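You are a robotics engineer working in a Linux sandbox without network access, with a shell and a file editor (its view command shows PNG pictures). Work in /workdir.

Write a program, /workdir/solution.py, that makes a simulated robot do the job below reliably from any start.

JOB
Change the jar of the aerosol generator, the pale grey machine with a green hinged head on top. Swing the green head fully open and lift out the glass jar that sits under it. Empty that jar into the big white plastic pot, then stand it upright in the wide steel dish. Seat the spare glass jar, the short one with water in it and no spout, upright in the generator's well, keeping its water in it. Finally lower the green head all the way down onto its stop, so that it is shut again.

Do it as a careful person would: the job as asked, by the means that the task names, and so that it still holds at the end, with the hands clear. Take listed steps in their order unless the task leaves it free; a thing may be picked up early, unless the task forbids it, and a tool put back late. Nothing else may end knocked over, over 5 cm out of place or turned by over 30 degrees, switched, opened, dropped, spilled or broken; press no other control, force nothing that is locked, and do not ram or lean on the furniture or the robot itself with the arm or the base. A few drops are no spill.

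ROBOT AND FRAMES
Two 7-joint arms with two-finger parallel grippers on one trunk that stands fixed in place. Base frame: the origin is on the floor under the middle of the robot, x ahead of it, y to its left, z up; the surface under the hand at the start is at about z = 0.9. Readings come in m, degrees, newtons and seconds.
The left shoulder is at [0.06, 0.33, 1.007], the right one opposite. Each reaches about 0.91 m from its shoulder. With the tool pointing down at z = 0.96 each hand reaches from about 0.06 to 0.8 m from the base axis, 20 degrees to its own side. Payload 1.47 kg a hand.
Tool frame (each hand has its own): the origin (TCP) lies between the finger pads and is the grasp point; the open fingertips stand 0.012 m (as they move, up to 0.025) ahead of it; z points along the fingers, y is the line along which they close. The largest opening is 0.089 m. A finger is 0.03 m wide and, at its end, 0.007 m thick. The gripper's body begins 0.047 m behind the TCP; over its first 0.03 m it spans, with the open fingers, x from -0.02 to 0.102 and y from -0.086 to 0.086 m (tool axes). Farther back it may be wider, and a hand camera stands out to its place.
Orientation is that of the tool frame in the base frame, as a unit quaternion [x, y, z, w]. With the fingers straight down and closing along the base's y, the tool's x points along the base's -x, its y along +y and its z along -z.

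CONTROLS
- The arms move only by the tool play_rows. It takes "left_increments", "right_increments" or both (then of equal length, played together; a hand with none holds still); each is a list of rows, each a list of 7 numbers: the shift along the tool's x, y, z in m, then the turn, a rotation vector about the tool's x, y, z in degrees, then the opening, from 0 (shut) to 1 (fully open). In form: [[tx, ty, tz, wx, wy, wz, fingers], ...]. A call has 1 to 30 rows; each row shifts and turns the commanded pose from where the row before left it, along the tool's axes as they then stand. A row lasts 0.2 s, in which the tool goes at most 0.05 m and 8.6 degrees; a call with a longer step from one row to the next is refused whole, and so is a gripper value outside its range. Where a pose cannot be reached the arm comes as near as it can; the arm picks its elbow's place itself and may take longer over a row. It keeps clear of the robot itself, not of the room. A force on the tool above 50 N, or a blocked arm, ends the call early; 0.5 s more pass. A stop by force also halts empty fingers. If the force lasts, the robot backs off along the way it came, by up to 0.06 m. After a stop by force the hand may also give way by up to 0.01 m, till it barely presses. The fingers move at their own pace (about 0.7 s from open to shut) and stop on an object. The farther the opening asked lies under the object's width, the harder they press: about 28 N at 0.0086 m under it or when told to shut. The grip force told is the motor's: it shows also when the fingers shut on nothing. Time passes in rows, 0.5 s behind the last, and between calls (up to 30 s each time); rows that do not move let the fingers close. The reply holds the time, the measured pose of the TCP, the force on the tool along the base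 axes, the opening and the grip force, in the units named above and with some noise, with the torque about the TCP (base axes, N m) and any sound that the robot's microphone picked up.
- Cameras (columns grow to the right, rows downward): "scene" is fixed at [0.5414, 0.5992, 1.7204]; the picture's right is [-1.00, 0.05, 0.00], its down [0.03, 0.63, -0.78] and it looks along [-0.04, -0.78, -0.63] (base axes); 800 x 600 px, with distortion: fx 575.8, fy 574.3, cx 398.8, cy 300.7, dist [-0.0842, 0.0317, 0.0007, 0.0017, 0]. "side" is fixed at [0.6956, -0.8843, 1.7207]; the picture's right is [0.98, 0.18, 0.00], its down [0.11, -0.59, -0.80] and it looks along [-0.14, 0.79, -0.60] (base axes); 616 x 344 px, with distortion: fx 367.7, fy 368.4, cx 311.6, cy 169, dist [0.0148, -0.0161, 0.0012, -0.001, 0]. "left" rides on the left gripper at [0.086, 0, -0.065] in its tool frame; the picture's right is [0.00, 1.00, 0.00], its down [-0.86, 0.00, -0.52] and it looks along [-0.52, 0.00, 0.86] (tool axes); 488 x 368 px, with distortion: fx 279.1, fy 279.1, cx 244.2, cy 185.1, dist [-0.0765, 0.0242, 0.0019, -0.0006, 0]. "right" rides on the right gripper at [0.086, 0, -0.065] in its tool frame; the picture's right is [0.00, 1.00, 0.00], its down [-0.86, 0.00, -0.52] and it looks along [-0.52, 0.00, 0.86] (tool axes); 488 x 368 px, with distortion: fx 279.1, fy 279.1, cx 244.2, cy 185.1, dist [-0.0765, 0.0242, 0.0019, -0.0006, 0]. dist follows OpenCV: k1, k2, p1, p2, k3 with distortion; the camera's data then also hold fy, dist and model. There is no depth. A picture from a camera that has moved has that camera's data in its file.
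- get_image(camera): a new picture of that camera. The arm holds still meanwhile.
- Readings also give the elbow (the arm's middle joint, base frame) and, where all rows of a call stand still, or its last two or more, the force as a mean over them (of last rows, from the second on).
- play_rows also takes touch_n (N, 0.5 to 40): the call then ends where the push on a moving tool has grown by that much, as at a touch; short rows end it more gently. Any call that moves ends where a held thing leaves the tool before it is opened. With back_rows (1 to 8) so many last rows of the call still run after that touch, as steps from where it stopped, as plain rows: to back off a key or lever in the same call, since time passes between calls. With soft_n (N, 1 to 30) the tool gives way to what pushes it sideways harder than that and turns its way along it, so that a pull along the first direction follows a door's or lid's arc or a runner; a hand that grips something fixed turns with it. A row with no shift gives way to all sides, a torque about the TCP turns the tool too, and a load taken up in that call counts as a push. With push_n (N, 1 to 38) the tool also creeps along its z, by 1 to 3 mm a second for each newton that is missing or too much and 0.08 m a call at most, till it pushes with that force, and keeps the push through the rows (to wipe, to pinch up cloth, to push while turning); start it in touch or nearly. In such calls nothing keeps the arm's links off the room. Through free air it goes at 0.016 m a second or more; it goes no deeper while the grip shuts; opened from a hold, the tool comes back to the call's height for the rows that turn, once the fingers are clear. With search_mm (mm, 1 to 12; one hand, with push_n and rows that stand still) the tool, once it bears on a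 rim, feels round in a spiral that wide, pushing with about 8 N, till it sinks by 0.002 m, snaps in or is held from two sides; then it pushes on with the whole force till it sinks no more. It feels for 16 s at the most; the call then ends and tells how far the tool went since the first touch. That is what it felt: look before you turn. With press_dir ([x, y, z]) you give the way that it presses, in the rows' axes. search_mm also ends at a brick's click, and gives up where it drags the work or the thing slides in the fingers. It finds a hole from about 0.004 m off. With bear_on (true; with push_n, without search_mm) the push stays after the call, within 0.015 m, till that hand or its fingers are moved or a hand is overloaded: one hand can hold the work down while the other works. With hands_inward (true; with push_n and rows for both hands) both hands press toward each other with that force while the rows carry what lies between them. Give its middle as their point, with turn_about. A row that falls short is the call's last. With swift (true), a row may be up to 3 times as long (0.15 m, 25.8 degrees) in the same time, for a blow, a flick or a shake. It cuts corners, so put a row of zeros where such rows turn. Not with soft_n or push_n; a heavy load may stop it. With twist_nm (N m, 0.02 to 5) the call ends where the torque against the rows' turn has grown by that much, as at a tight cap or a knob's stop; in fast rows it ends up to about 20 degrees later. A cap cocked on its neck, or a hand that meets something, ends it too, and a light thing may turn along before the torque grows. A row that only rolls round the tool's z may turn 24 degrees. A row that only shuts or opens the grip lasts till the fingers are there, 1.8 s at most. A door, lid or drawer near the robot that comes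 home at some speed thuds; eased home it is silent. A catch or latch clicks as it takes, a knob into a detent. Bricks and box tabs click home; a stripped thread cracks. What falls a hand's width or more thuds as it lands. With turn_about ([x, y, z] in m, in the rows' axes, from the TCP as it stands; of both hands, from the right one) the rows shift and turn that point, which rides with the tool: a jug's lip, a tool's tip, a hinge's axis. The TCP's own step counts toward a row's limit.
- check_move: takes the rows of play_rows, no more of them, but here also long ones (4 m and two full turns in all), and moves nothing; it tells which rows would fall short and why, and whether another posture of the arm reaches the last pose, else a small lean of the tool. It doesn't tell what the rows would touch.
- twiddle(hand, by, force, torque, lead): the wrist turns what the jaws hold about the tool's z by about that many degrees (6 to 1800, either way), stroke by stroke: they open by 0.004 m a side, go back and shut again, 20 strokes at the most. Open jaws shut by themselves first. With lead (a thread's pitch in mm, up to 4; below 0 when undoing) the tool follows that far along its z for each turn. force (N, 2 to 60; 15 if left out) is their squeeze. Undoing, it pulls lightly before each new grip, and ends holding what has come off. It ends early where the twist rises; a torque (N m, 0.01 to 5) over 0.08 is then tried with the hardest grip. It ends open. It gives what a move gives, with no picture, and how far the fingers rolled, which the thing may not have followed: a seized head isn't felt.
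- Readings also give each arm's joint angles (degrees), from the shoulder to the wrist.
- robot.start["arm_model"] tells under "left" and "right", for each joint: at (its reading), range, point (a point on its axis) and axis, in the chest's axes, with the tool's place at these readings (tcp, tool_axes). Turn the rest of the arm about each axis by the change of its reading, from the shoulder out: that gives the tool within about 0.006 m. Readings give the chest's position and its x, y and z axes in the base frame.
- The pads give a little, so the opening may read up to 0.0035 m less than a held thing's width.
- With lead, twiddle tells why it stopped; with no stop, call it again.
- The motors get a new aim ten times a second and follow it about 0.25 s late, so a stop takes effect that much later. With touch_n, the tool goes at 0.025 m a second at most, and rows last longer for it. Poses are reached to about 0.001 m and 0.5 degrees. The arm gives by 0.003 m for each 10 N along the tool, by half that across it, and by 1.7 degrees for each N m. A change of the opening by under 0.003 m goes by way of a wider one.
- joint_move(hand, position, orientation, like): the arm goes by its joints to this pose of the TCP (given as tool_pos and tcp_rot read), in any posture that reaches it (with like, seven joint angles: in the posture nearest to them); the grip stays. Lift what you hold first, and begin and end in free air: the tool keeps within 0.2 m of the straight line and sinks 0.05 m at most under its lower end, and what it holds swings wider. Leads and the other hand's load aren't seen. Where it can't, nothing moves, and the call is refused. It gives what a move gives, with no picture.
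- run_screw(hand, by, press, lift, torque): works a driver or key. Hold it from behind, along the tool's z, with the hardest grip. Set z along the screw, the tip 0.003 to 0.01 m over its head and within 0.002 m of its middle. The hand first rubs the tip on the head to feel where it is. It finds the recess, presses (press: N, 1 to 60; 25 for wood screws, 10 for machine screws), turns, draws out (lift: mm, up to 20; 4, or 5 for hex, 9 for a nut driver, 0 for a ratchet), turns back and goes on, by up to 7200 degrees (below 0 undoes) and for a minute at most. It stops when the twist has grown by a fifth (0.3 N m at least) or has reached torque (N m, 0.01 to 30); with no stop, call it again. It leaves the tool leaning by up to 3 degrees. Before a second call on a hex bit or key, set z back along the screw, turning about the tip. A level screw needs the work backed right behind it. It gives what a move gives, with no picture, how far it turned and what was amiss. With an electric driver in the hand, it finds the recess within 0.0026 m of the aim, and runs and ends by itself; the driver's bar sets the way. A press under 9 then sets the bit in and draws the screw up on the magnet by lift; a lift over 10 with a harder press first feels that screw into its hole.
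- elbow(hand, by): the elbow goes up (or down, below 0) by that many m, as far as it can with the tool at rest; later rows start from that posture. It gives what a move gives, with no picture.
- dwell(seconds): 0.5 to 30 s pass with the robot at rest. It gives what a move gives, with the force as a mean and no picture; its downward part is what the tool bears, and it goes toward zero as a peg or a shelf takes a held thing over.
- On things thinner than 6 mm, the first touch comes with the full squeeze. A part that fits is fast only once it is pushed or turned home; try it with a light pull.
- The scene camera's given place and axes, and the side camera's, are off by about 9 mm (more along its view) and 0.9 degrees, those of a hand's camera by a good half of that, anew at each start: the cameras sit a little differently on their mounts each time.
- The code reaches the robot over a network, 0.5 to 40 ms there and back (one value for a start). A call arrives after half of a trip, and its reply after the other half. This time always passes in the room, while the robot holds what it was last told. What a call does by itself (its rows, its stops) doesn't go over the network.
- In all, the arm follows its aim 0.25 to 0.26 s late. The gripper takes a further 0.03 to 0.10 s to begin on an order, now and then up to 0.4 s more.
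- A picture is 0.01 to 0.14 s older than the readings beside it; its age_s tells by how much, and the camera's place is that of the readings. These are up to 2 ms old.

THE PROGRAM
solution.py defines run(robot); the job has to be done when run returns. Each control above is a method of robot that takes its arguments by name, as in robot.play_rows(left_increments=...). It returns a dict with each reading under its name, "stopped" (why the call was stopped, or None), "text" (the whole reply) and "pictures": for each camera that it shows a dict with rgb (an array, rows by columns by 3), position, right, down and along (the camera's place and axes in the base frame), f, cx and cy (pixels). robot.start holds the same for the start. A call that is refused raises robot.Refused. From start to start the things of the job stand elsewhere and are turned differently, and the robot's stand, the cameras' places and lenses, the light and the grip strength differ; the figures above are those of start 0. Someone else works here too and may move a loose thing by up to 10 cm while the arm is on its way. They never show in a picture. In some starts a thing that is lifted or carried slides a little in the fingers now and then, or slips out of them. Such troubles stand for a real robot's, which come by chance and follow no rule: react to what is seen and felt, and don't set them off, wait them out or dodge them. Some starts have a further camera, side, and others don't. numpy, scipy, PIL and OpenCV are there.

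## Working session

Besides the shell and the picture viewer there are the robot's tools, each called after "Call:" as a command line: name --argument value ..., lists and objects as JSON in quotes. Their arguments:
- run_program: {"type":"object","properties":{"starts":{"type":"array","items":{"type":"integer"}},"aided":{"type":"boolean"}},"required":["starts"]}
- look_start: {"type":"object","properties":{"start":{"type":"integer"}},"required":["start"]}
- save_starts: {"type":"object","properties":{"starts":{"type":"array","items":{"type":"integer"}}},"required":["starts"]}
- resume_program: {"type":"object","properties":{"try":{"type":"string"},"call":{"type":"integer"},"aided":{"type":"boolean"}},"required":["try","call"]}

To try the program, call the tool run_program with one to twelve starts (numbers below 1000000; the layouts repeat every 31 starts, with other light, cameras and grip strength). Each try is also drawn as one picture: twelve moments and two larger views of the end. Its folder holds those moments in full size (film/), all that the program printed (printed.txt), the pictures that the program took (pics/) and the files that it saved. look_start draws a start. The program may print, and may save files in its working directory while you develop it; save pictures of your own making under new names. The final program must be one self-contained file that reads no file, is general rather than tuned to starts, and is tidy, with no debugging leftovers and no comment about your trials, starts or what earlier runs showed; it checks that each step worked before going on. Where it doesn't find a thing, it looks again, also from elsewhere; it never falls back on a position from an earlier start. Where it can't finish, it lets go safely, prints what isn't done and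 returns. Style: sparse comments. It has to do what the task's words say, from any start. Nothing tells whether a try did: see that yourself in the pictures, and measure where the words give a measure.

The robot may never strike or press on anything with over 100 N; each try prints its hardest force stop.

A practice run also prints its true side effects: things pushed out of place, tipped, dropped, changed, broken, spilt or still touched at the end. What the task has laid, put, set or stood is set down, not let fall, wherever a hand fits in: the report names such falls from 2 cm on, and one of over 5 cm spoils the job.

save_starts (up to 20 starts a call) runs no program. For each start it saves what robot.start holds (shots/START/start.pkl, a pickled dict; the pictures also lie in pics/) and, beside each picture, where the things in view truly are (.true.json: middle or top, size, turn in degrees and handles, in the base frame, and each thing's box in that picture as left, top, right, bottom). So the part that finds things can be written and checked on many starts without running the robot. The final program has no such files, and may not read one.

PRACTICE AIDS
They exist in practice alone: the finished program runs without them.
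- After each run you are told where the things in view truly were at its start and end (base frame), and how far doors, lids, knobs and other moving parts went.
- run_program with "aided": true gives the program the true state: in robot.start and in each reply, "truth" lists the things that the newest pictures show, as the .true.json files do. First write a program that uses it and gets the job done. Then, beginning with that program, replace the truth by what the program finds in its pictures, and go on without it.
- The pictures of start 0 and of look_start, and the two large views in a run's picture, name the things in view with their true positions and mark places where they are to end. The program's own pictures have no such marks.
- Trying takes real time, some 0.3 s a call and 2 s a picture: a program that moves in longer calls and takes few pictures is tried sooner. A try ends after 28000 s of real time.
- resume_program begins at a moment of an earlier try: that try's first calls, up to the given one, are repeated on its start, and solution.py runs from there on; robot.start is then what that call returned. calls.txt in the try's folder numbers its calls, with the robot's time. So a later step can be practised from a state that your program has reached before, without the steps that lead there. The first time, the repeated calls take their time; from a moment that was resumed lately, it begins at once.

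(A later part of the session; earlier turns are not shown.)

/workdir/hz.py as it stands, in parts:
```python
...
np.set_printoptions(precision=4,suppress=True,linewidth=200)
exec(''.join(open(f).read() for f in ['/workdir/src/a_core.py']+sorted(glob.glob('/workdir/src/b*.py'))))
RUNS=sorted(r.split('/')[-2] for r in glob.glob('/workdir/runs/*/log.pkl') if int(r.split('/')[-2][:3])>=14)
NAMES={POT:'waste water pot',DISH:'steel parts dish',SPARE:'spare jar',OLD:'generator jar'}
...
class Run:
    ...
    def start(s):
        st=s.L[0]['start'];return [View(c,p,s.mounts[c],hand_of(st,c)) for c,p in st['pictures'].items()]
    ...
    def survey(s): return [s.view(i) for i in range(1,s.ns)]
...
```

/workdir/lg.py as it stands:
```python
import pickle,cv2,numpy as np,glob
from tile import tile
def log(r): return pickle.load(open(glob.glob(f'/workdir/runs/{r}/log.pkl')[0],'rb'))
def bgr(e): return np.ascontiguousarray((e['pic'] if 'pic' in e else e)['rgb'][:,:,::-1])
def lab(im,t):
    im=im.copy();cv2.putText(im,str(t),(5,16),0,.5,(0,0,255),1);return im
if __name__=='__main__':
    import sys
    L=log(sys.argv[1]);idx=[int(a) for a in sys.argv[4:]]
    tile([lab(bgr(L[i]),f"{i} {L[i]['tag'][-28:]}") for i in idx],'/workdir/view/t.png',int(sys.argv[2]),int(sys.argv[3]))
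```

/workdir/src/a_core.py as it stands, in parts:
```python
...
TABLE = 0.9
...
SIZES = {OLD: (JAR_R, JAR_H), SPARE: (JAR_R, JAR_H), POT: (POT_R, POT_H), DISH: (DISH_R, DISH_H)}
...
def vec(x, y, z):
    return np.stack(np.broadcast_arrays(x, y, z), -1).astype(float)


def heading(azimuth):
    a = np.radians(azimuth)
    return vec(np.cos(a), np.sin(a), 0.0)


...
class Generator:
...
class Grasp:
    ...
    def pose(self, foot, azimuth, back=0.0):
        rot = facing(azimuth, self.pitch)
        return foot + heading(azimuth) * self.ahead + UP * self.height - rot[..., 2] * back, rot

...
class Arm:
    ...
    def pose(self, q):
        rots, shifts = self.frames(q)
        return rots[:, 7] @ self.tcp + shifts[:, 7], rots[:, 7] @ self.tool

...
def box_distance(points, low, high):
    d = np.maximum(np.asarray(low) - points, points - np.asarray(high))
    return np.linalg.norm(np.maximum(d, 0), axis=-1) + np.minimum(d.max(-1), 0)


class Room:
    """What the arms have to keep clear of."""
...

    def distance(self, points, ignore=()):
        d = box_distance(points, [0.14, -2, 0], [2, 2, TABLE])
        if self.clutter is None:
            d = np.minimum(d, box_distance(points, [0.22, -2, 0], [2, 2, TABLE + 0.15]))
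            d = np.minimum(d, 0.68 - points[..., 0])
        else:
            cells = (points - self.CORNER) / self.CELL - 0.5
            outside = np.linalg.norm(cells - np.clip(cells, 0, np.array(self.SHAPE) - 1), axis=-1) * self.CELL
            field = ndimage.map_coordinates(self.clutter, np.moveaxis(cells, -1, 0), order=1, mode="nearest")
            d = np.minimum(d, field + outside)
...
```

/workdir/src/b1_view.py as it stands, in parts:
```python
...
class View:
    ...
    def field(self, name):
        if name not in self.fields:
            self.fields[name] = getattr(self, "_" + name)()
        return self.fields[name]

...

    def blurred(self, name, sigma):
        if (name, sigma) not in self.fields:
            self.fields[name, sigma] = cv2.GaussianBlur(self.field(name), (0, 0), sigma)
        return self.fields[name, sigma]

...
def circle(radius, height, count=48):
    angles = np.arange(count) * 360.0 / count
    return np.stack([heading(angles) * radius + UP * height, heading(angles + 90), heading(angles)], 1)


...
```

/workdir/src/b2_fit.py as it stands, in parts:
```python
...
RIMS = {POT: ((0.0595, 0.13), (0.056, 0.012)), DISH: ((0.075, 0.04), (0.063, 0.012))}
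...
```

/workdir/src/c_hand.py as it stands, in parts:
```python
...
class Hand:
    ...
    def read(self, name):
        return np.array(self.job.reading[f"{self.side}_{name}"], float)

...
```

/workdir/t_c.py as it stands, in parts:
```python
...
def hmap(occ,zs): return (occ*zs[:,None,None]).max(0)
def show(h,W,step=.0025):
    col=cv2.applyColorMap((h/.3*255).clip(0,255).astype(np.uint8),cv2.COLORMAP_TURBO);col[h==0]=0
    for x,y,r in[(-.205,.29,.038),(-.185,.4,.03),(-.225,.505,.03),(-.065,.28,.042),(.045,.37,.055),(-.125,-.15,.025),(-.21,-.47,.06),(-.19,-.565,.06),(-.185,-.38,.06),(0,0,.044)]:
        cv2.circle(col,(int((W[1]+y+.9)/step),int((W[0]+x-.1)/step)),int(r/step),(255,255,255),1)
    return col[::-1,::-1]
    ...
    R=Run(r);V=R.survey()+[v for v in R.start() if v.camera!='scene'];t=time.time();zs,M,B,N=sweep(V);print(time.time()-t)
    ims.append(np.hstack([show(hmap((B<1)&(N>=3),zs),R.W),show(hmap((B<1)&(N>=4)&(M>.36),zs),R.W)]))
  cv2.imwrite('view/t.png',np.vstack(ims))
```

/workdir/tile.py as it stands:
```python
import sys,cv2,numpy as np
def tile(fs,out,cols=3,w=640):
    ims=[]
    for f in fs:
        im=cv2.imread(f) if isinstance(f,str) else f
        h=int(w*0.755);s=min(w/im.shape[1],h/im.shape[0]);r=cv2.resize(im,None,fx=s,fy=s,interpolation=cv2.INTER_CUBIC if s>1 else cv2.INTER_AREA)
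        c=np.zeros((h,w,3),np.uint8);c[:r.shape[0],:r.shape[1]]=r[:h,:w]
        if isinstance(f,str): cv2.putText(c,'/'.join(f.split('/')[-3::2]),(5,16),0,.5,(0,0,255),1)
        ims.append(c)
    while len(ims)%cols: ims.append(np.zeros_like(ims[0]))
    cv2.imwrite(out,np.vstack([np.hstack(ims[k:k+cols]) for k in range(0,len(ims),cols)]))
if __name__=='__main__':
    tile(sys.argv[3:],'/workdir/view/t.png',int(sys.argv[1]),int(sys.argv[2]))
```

View /workdir/view/t.png

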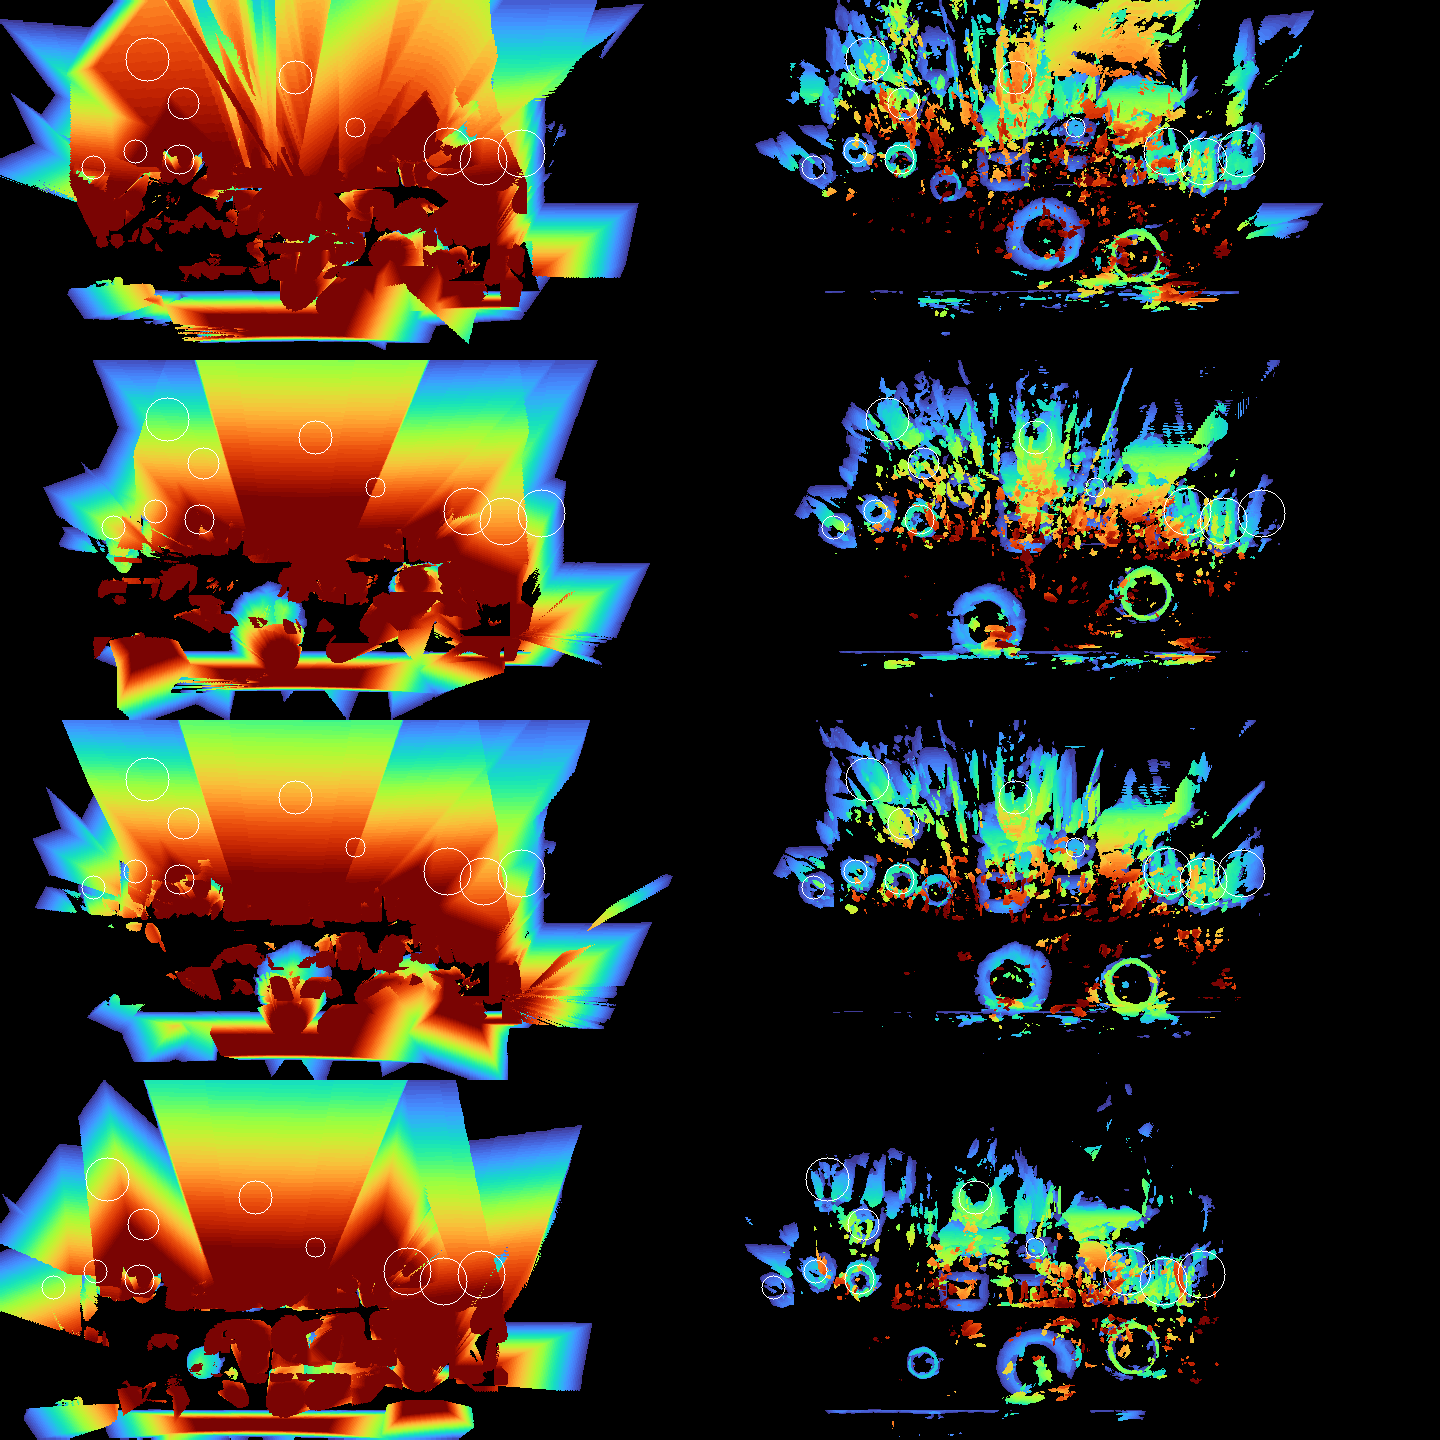

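```bash
cd /workdir && python - <<'EOF'
s=open('/workdir/t_c.py').read()
s=s.replace("ims.append(np.hstack([show(hmap((B<1)&(N>=3),zs),R.W),show(hmap((B<1)&(N>=4)&(M>.36),zs),R.W)]))","hull=np.logical_and.accumulate((B<1)&(N>=2),0);ims.append(np.hstack([show(hmap(hull,zs),R.W),show(hmap(hull&(N>=4)&(M>.42),zs),R.W)]))")
open('/workdir/t_c.py','w').write(s)
EOF
python t_c.py 016_start33 015_start29 014_start12 016_start38
```

```text
3.7414846420288086
2.7090201377868652
2.9408891201019287
2.7951903343200684
```

View /workdir/view/t.png

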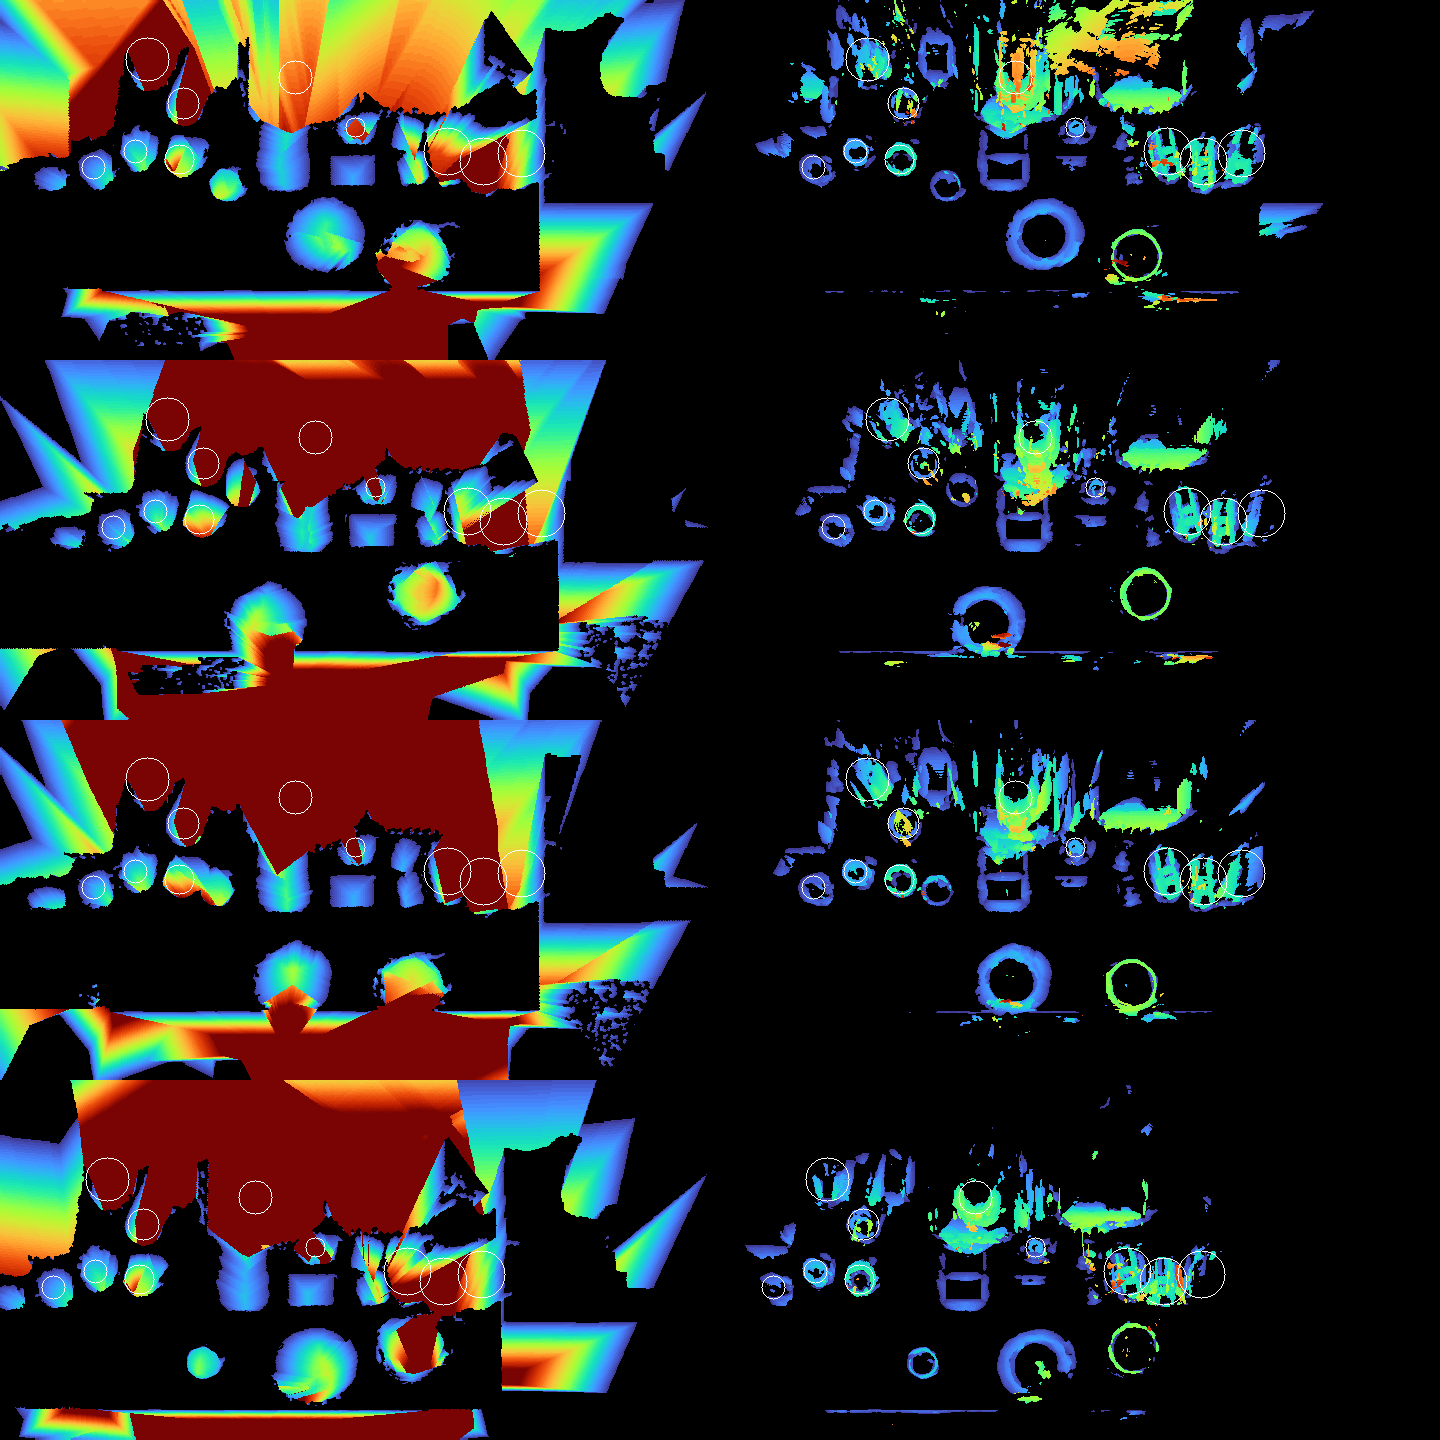

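```bash
cd /workdir && python - <<'EOF'
s=open('src/b1_view.py').read()
s=s.replace('''    def blurred(self, name, sigma):''','''    def _bare(self):
        """Wide stretches of plain, pale surface: nothing stands in front of these."""
        grey = self.blurred("dark", 0.8)
        slope = np.hypot(*(cv2.Sobel(grey, cv2.CV_32F, k, 1 - k, scale=0.125) for k in (1, 0)))
        colour = self.blurred("balanced", 1.5)
        plain = (slope < 0.006) & (np.ptp(colour, axis=2) < 0.09) & (colour.mean(2) > 0.6) & (self.valid > 0)
        plain = cv2.morphologyEx(plain.astype(np.uint8), cv2.MORPH_OPEN, np.ones((5, 5)))
        _, labels, stats, _ = cv2.connectedComponentsWithStats(plain, connectivity=4)
        return cv2.erode(plain * (stats[:, cv2.CC_STAT_AREA] > 0.03 * plain.size)[labels], np.ones((3, 3)))

    def blurred(self, name, sigma):''')
open('src/b1_view.py','w').write(s)
s=open('src/b2_fit.py').read()
s+='''

def level_slice(views, z, step, shape):
    """The pictures laid on a level plane: how well their edges agree there, and in how many it shows bare."""
    grain, seen, bare = (np.zeros(shape + extra, np.float32) for extra in ((2,), (), ()))
    for view in views:
        p, rot = view.pose()
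        if p[2] < z + 0.06:
            continue
        plane = view.lens @ rot.T @ np.c_[[0, step, 0], [step, 0, 0], vec(*Room.CORNER[:2] + step / 2, z) - p]
        ahead = plane[2, 0] * np.arange(shape[1]) + plane[2, 1] * np.arange(shape[0])[:, None] + plane[2, 2] > 0
        grey, plain = (cv2.warpPerspective(image, plane, shape[::-1], flags=cv2.INTER_LINEAR | cv2.WARP_INVERSE_MAP,
                                           borderValue=outside)
                       for image, outside in ((np.where(view.valid, view.blurred("dark", 0.7), np.nan), np.nan),
                                              (view.field("bare"), 0)))
        gx, gy = (cv2.Sobel(grey, cv2.CV_32F, k, 1 - k, scale=0.125) for k in (1, 0))
        known = np.isfinite(gx + gy) & ahead
        gx[~known] = gy[~known] = 0
        square = gx ** 2 + gy ** 2 + 0.012 ** 2
        grain += np.dstack([(gx ** 2 - gy ** 2) / square, 2 * gx * gy / square])
        seen += known
        bare += plain * ahead * (1.0 if view.hand else 0.5)
    return cv2.GaussianBlur(np.hypot(*np.moveaxis(grain, 2, 0)) / (seen + 1), (0, 0), 1.2) * (seen >= 4), bare


def clutter_heights(views, gen):
    """How high things stand on each cell of the table."""
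    fine = 4
    step, shape = Room.CELL / fine, (Room.SHAPE[0] * fine, Room.SHAPE[1] * fine)
    on_table = level_slice(views, TABLE, step, shape)[1] >= 2
    hidden, highest_edge, highest_hidden = np.ones(shape, bool), np.zeros(shape), np.zeros(shape)
    for height in np.arange(0.0175, 0.33, 0.005):
        agreement, bare = level_slice(views, TABLE + height, step, shape)
        hidden &= bare < 1
        highest_hidden[hidden] = height
        highest_edge[hidden & (agreement > 0.42)] = height
    highest_edge[:np.argmax(on_table.mean(1) > 0.2) + round(0.03 / step)] = 0

    def cells(heights):
        blocks = heights.reshape(Room.SHAPE[0], fine, Room.SHAPE[1], fine)
        return np.percentile(blocks, 70, axis=(1, 3), method="nearest")

    # Few edges are seen twice at the back of the bench, so there all that may hide something counts.
    x, y, _ = np.moveaxis((Room.cells() - gen.well) @ gen.axes, 2, 0)
    heights = np.where(x > -0.02, cells(highest_hidden), cells(highest_edge))
    return np.where((np.abs(y) < 0.13) & (x > -0.2), np.minimum(heights, 0.06), heights)
'''
open('src/b2_fit.py','w').write(s)
s=open('src/a_core.py').read()
s=s.replace('''    def distance(self, points, ignore=()):
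        d = box_distance(points, [0.14''','''    @classmethod
    def cells(cls):
        x, y = (np.indices(cls.SHAPE[:2]) + 0.5) * cls.CELL
        return cls.CORNER + vec(x, y, 0.0)

    def set_clutter(self, heights):
        for name, foot in self.feet.items():
            heights[np.linalg.norm((self.cells() - foot)[..., :2], axis=2) < SIZES[name][0] + 0.016] = 0
        free = (np.arange(self.SHAPE[2]) + 0.5) * self.CELL > heights[..., None]
        self.clutter = (ndimage.distance_transform_edt(free) * self.CELL - 0.002).astype(np.float32)

    def distance(self, points, ignore=()):
        d = box_distance(points, [0.14''')
open('src/a_core.py','w').write(s)
EOF
cat > t_c2.py <<'EOF'
from hz import *
OBJ=dict(beaker=(-.205,.29,.0375,.095),salt=(-.185,.4,.028,.06),flask=(-.065,.28,.014,.145),stamp=(-.125,-.15,.012,.078),f1=(-.185,-.38,.01,.1),f2=(-.21,-.47,.01,.1),f3=(-.19,-.565,.01,.1),spray=(.045,.37,.03,.27),fan=(-.03,-.3,.02,.13))
ims=[]
for r in sys.argv[1:] or RUNS:
    R=Run(r);V=R.survey()+[v for v in R.start() if v.camera!='scene'];t=time.time()
    room=Room();room.generator=g=Generator(R.W,0);room.feet={n:R.foot(R.ns-1,n) for n in NAMES}
    h=clutter_heights(V,g);np.save(f'runs/{r}/heights.npy',h);room.set_clutter(h);o=[]
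    for n,(x,y,rad,z) in OBJ.items():
        p=np.r_[R.W[:2]+[x,y],TABLE+z]+heading(np.arange(0,360,20))*rad
        f=ndimage.map_coordinates(room.clutter,((p-Room.CORNER)/Room.CELL-.5).T,order=1,mode='nearest');o.append('%s %d'%(n[:3],f.max()*1e3))
    print(r[4:],*o,'t %.1f'%(time.time()-t))
    col=cv2.applyColorMap((h/.3*255).clip(0,255).astype(np.uint8),cv2.COLORMAP_TURBO);col[h==0]=0;col=cv2.resize(col,None,fx=2.6,fy=2.6,interpolation=0)
    for n,f in room.feet.items(): cv2.circle(col,(int((f[1]+.9)*260),int((f[0]-.1)*260)),int(SIZES[n][0]*260),(255,255,255),1)
    ims.append(lab(col[::-1,::-1].copy(),r))
tile(ims,'view/t.png',4,468)
EOF
python t_c2.py
```

```text
start12 bea 9 sal 4 fla 5 sta 10 f1 3 f2 3 f3 19 spr -2 fan 13 t 3.9
start22 bea 21 sal 4 fla 15 sta 13 f1 1 f2 13 f3 86 spr -1 fan 12 t 3.4
start13 bea 7 sal 2 fla 18 sta 13 f1 6 f2 12 f3 9 spr 2 fan 12 t 3.7
start27 bea 8 sal 4 fla 18 sta 16 f1 6 f2 3 f3 23 spr -2 fan 13 t 3.6
start29 bea 7 sal 4 fla 19 sta 12 f1 6 f2 3 f3 49 spr -2 fan 12 t 3.4
start4 bea 8 sal 4 fla 16 sta 10 f1 6 f2 3 f3 3 spr 2 fan 12 t 3.4
start6 bea 13 sal 4 fla 10 sta 12 f1 6 f2 8 f3 58 spr -2 fan 10 t 3.5
start9 bea 8 sal 4 fla 7 sta 11 f1 6 f2 9 f3 18 spr -2 fan 13 t 3.8
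start13 bea 7 sal 2 fla 14 sta 8 f1 6 f2 30 f3 44 spr -2 fan 13 t 3.7
start27 bea 7 sal 4 fla 14 sta 8 f1 3 f2 3 f3 13 spr -2 fan 13 t 4.5
start32 bea 11 sal 5 fla 19 sta 4 f1 3 f2 3 f3 14 spr -2 fan 13 t 4.3
start33 bea 8 sal 4 fla 11 sta 11 f1 3 f2 3 f3 11 spr -2 fan 13 t 4.2
start36 bea 9 sal 4 fla 14 sta 8 f1 3 f2 3 f3 19 spr -2 fan 10 t 4.1
start38 bea 16 sal 2 fla 21 sta 13 f1 3 f2 3 f3 28 spr -2 fan 12 t 3.2
start39 bea 7 sal 12 fla 14 sta 10 f1 3 f2 -2 f3 4 spr 2 fan 13 t 3.2
start41 bea 17 sal 3 fla 11 sta 4 f1 5 f2 0 f3 28 spr 2 fan 12 t 3.9
```

View /workdir/view/t.png

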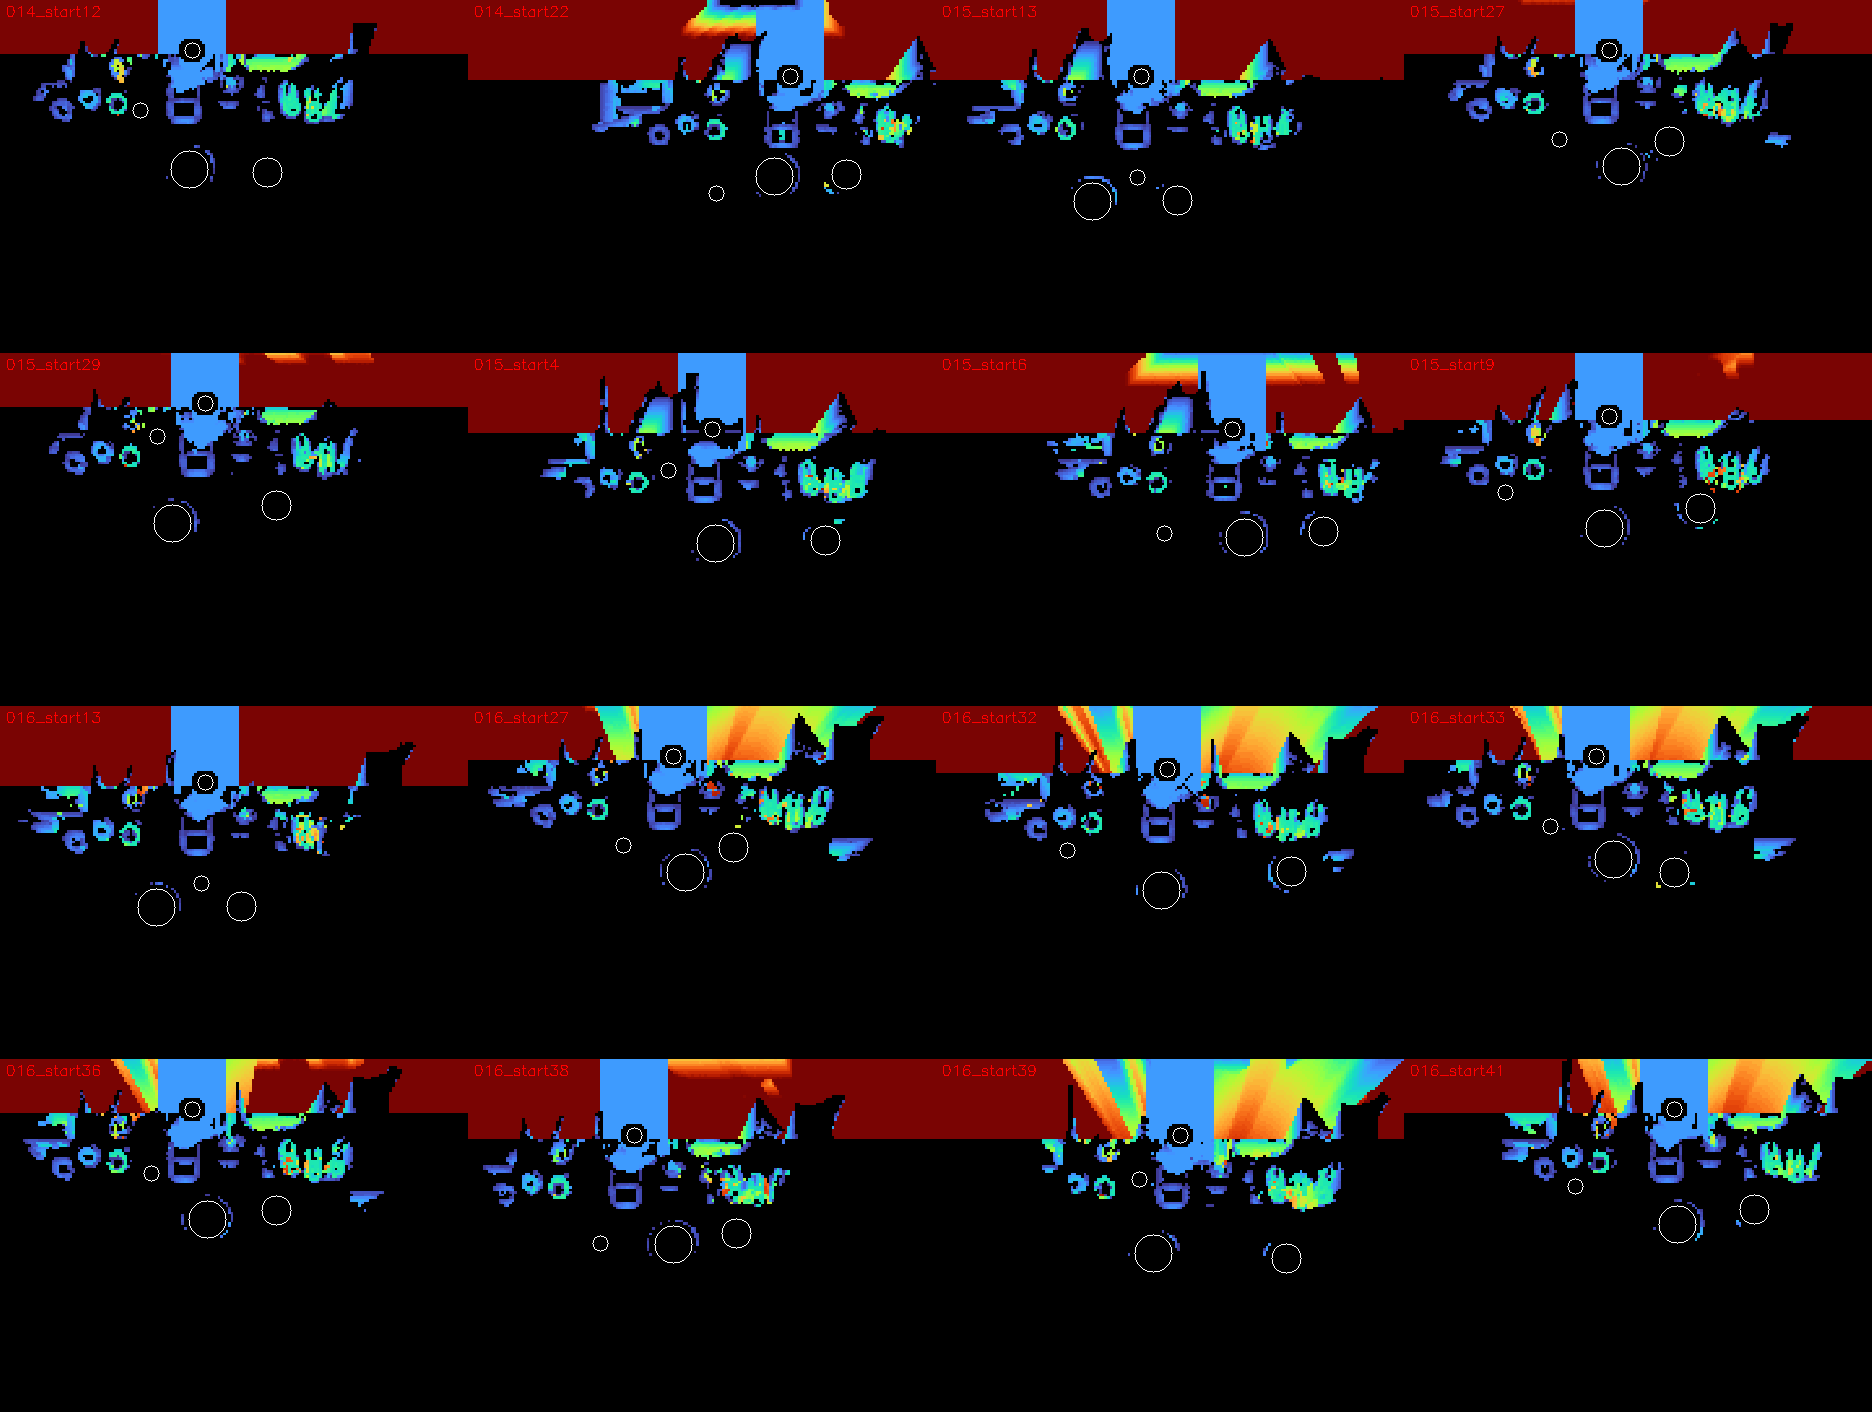

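```bash
cd /workdir && python - <<'EOF'
s=open('src/b2_fit.py').read()
a=s.index("    def cells(heights):")
s=s[:a]+'''    edges, hull = (np.percentile(heights.reshape(Room.SHAPE[0], fine, Room.SHAPE[1], fine), 70, axis=(1, 3))
                   for heights in (highest_edge, highest_hidden))
    for name, foot in feet.items():
        near = np.linalg.norm((Room.cells() - foot)[..., :2], axis=2) - SIZES[name][0]
        edges[near < (0.03 if name in RIMS else 0.014)] = hull[near < 0.014] = 0
    edges = ndimage.maximum_filter(np.minimum(edges, ndimage.rank_filter(edges, -4, 5)), 3)
    # Few edges are seen often enough at the back of the bench, so there all that may hide something counts.
    x, y, _ = np.moveaxis((Room.cells() - gen.well) @ gen.axes, 2, 0)
    heights = np.where(x > -0.02, hull, np.minimum(hull, edges))
    return np.where((np.abs(y) < 0.13) & (x > -0.2), np.minimum(heights, 0.06), heights)
'''
s=s.replace("def clutter_heights(views, gen):\n    \"\"\"How high things stand on each cell of the table.\"\"\"","def clutter_heights(views, gen, feet):\n    \"\"\"How high other things than those of the job stand on each cell of the table.\"\"\"")
open('src/b2_fit.py','w').write(s)
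s=open('src/a_core.py').read()
s=s.replace('''        for name, foot in self.feet.items():
            heights[np.linalg.norm((self.cells() - foot)[..., :2], axis=2) < SIZES[name][0] + 0.016] = 0
''','')
open('src/a_core.py','w').write(s)
s=open('t_c2.py').read()
s=s.replace("clutter_heights(V,g)","clutter_heights(V,g,room.feet)")
open('t_c2.py','w').write(s)
EOF
python t_c2.py; cat tplan.py | head -40; cat emu.py | head -60
```

```text
start12 bea 1 sal 3 fla -2 sta 6 f1 0 f2 -2 f3 9 spr -2 fan 9 t 3.1
start22 bea 8 sal 2 fla 15 sta 11 f1 -2 f2 2 f3 78 spr -1 fan 8 t 2.6
start13 bea 1 sal 0 fla 67 sta 11 f1 0 f2 1 f3 2 spr 2 fan 8 t 2.6
start27 bea 1 sal 0 fla 6 sta 11 f1 -1 f2 -2 f3 14 spr -2 fan 9 t 2.5
start29 bea 1 sal 3 fla 19 sta 11 f1 0 f2 -2 f3 39 spr -2 fan 8 t 2.5
start4 bea 5 sal 1 fla 8 sta 6 f1 -2 f2 -2 f3 3 spr 2 fan 8 t 2.7
start6 bea 1 sal 0 fla 0 sta 11 f1 0 f2 -2 f3 49 spr -2 fan 8 t 2.6
start9 bea 1 sal 2 fla -2 sta 11 f1 0 f2 -2 f3 9 spr -2 fan 9 t 2.6
start13 bea 1 sal 0 fla 8 sta 0 f1 -2 f2 32 f3 31 spr -2 fan 9 t 2.3
start27 bea 1 sal 0 fla 16 sta 0 f1 -2 f2 -2 f3 3 spr -2 fan 9 t 2.9
start32 bea 1 sal 0 fla 66 sta 0 f1 0 f2 -2 f3 6 spr -2 fan 9 t 2.8
start33 bea 5 sal 0 fla 8 sta 11 f1 -2 f2 -2 f3 3 spr -2 fan 9 t 2.7
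start36 bea 1 sal 0 fla 5 sta 0 f1 -2 f2 3 f3 8 spr -2 fan 8 t 2.7
start38 bea 5 sal 0 fla 27 sta 11 f1 -2 f2 -2 f3 19 spr -2 fan 8 t 2.2
start39 bea 1 sal 2 fla 8 sta 4 f1 -2 f2 -2 f3 0 spr 2 fan 9 t 2.2
start41 bea 21 sal 2 fla 11 sta 0 f1 -2 f2 -2 f3 19 spr 2 fan 8 t 2.9
import sys,time
exec(open('src/a_core.py').read()+open('src/c_hand.py').read()+open('src/d_plan.py').read())
from kin import load,truth
np.set_printoptions(precision=2,suppress=True,linewidth=200)
def true_clutter(W):
    g=np.stack(np.meshgrid(*[np.arange(n) for n in Room.SHAPE],indexing='ij'),-1)*Room.CELL+Room.CORNER+Room.CELL/2-W*[1,1,0]
    occ=np.zeros(Room.SHAPE,bool)
    for x,y,r,z in[(-.205,.29,.038,.995),(-.185,.4,.03,.96),(-.225,.505,.03,.925),(-.065,.28,.042,1.045),(.045,.37,.055,1.17),(-.125,-.15,.025,.98),(-.21,-.47,.06,1),(-.19,-.565,.06,1),(-.185,-.38,.06,1),(.13,.12,.04,1.12),(.1,.25,.03,1.15)]:
        occ|=(np.hypot(g[...,0]-x,g[...,1]-y)<r)&(g[...,2]<z)
    occ|=box_distance(g,[-.06,-.42,0],[.12,-.21,1.03])<0
    occ|=box_distance(g,[-.08,.47,0],[.2,.7,1.25])<0
    return (ndimage.distance_transform_edt(~occ)*Room.CELL-Room.CELL/2).astype(np.float32)
class R_: pass
class J:
    def __init__(s,i):
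        s.robot=R_();s.robot.start=load(i);s.reading=dict(s.robot.start);s.rng=np.random.default_rng(0);s.room=Room()
        s.hands={h:Hand(s,h) for h in SIDES}
    def other(s,hand): return s.hands['left' if hand.side=='right' else 'right']
    def plans(s,hand,q,parked=True,**c):
        o=s.other(hand)
        return Plans(hand.arm,s.room,np.r_[o.balls(o.PARKED if parked else None),MAST_BALLS],q,**c)
    def put(s,h,q):
        s.reading[h.side+'_joint angles']=np.degrees(q);p,r=h.arm.pose(q[None]);h.aim=p[0],r[0]
def show(tag,b):
    return '%s %.1f %s %s q%s'%(tag,b['cost'],b['worst'].round(1),' '.join('%s%d'%(k[:2],b[k]) for k in('pitch','pick','pour','aside','down','seat') if k in b),np.degrees(b['q']).astype(int))
if __name__=='__main__':
  jig=float(sys.argv[1])
  for i in map(int,sys.argv[2:]):
    j=J(i);T=truth(i);rng=np.random.default_rng(i+int(jig*1000));f=lambda n:np.array(T[n]['centre'][:2]+[.9])
    W=np.array(T['well of the generator']['top']);j.room.generator=Generator(W,0)
    P=Planner(j);t=time.time();out=[]
    for h in sorted(j.hands.values(),key=lambda h:-abs(h.aim[0][1])):
        b=P.park(h);out.append(show('park'+h.side[0],b));j.put(h,b['q']);h.parked=True
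    j.room.clutter=true_clutter(W)
    base=[f('waste water pot'),f('steel parts dish'),f('spare jar')];rad=[POT_R,DISH_R,JAR_R]
    while jig:
        k=rng.integers(3);n=base[k]+heading(rng.uniform(0,360))*jig
        if n[0]-rad[k]*.6>W[0]-.555 and all(np.linalg.norm(n-base[m])>rad[k]+rad[m]+.02 for m in range(3) if m!=k) and j.room.distance((n+UP*.09)[None])[0]>rad[k]*.9: base[k]=n;break
    pot,dish,sp=base
    j.room.vessels={'pot':(pot,POT_R,POT_H),'dish':(dish,DISH_R,DISH_H),'spare jar':(sp,JAR_R,JAR_H),'old jar':(W,JAR_R,JAR_H)}
from kin import *
from devlib import ori
np.set_printoptions(precision=1,suppress=True,linewidth=150)
def jac(a,q):
    p,R,P,A=a.fk(q);return p,R,np.r_[np.cross(A,p-P).T,A.T]
def step(a,q,p1,R1,w=np.ones(7)):
    for it in range(20):
        p,R,J=jac(a,q);e=np.r_[p1-p,Rot.from_matrix(R1@R.T).as_rotvec()]
        if np.abs(e).max()<1e-5: break
        Jw=J*w;q=q+w*(Jw.T@np.linalg.solve(Jw@Jw.T+1e-5*np.eye(6),e))
    return q
def path(a,q,p1,R1,n=20,**k):
    p,R,_,_=a.fk(q);w=Rot.from_matrix(R.T@R1).as_rotvec()
    for t in np.linspace(0,1,n+1)[1:]: q=step(a,q,p+(p1-p)*t,R@Rot.from_rotvec(w*t).as_matrix(),**k)
    return q
if __name__=='__main__':
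    a=Arm(load(0),'right');W=np.array([.755,-.09,1])
    Q=np.radians([[18.3,-30.3,0.9,100.4,0.8,79.8,-0.7],[4.8,-2.8,22.1,102.1,-38.2,35.4,50.0],[0.1,-4.0,26.0,118.5,-106.7,25.3,117.4],[3.3,-2.8,29.6,130.3,-132.6,47.9,145.2],[106.4,-57.8,-86.9,107.3,-163.6,-12.3,103.7],[175.6,-28.5,-155.3,50.6,-173.8,-49.0,159.1]])
    for i in range(5):
        p,R,_,_=a.fk(Q[i+1]);print(np.degrees(path(a,Q[i],p,R)),np.degrees(Q[i+1]),p*1000)
```

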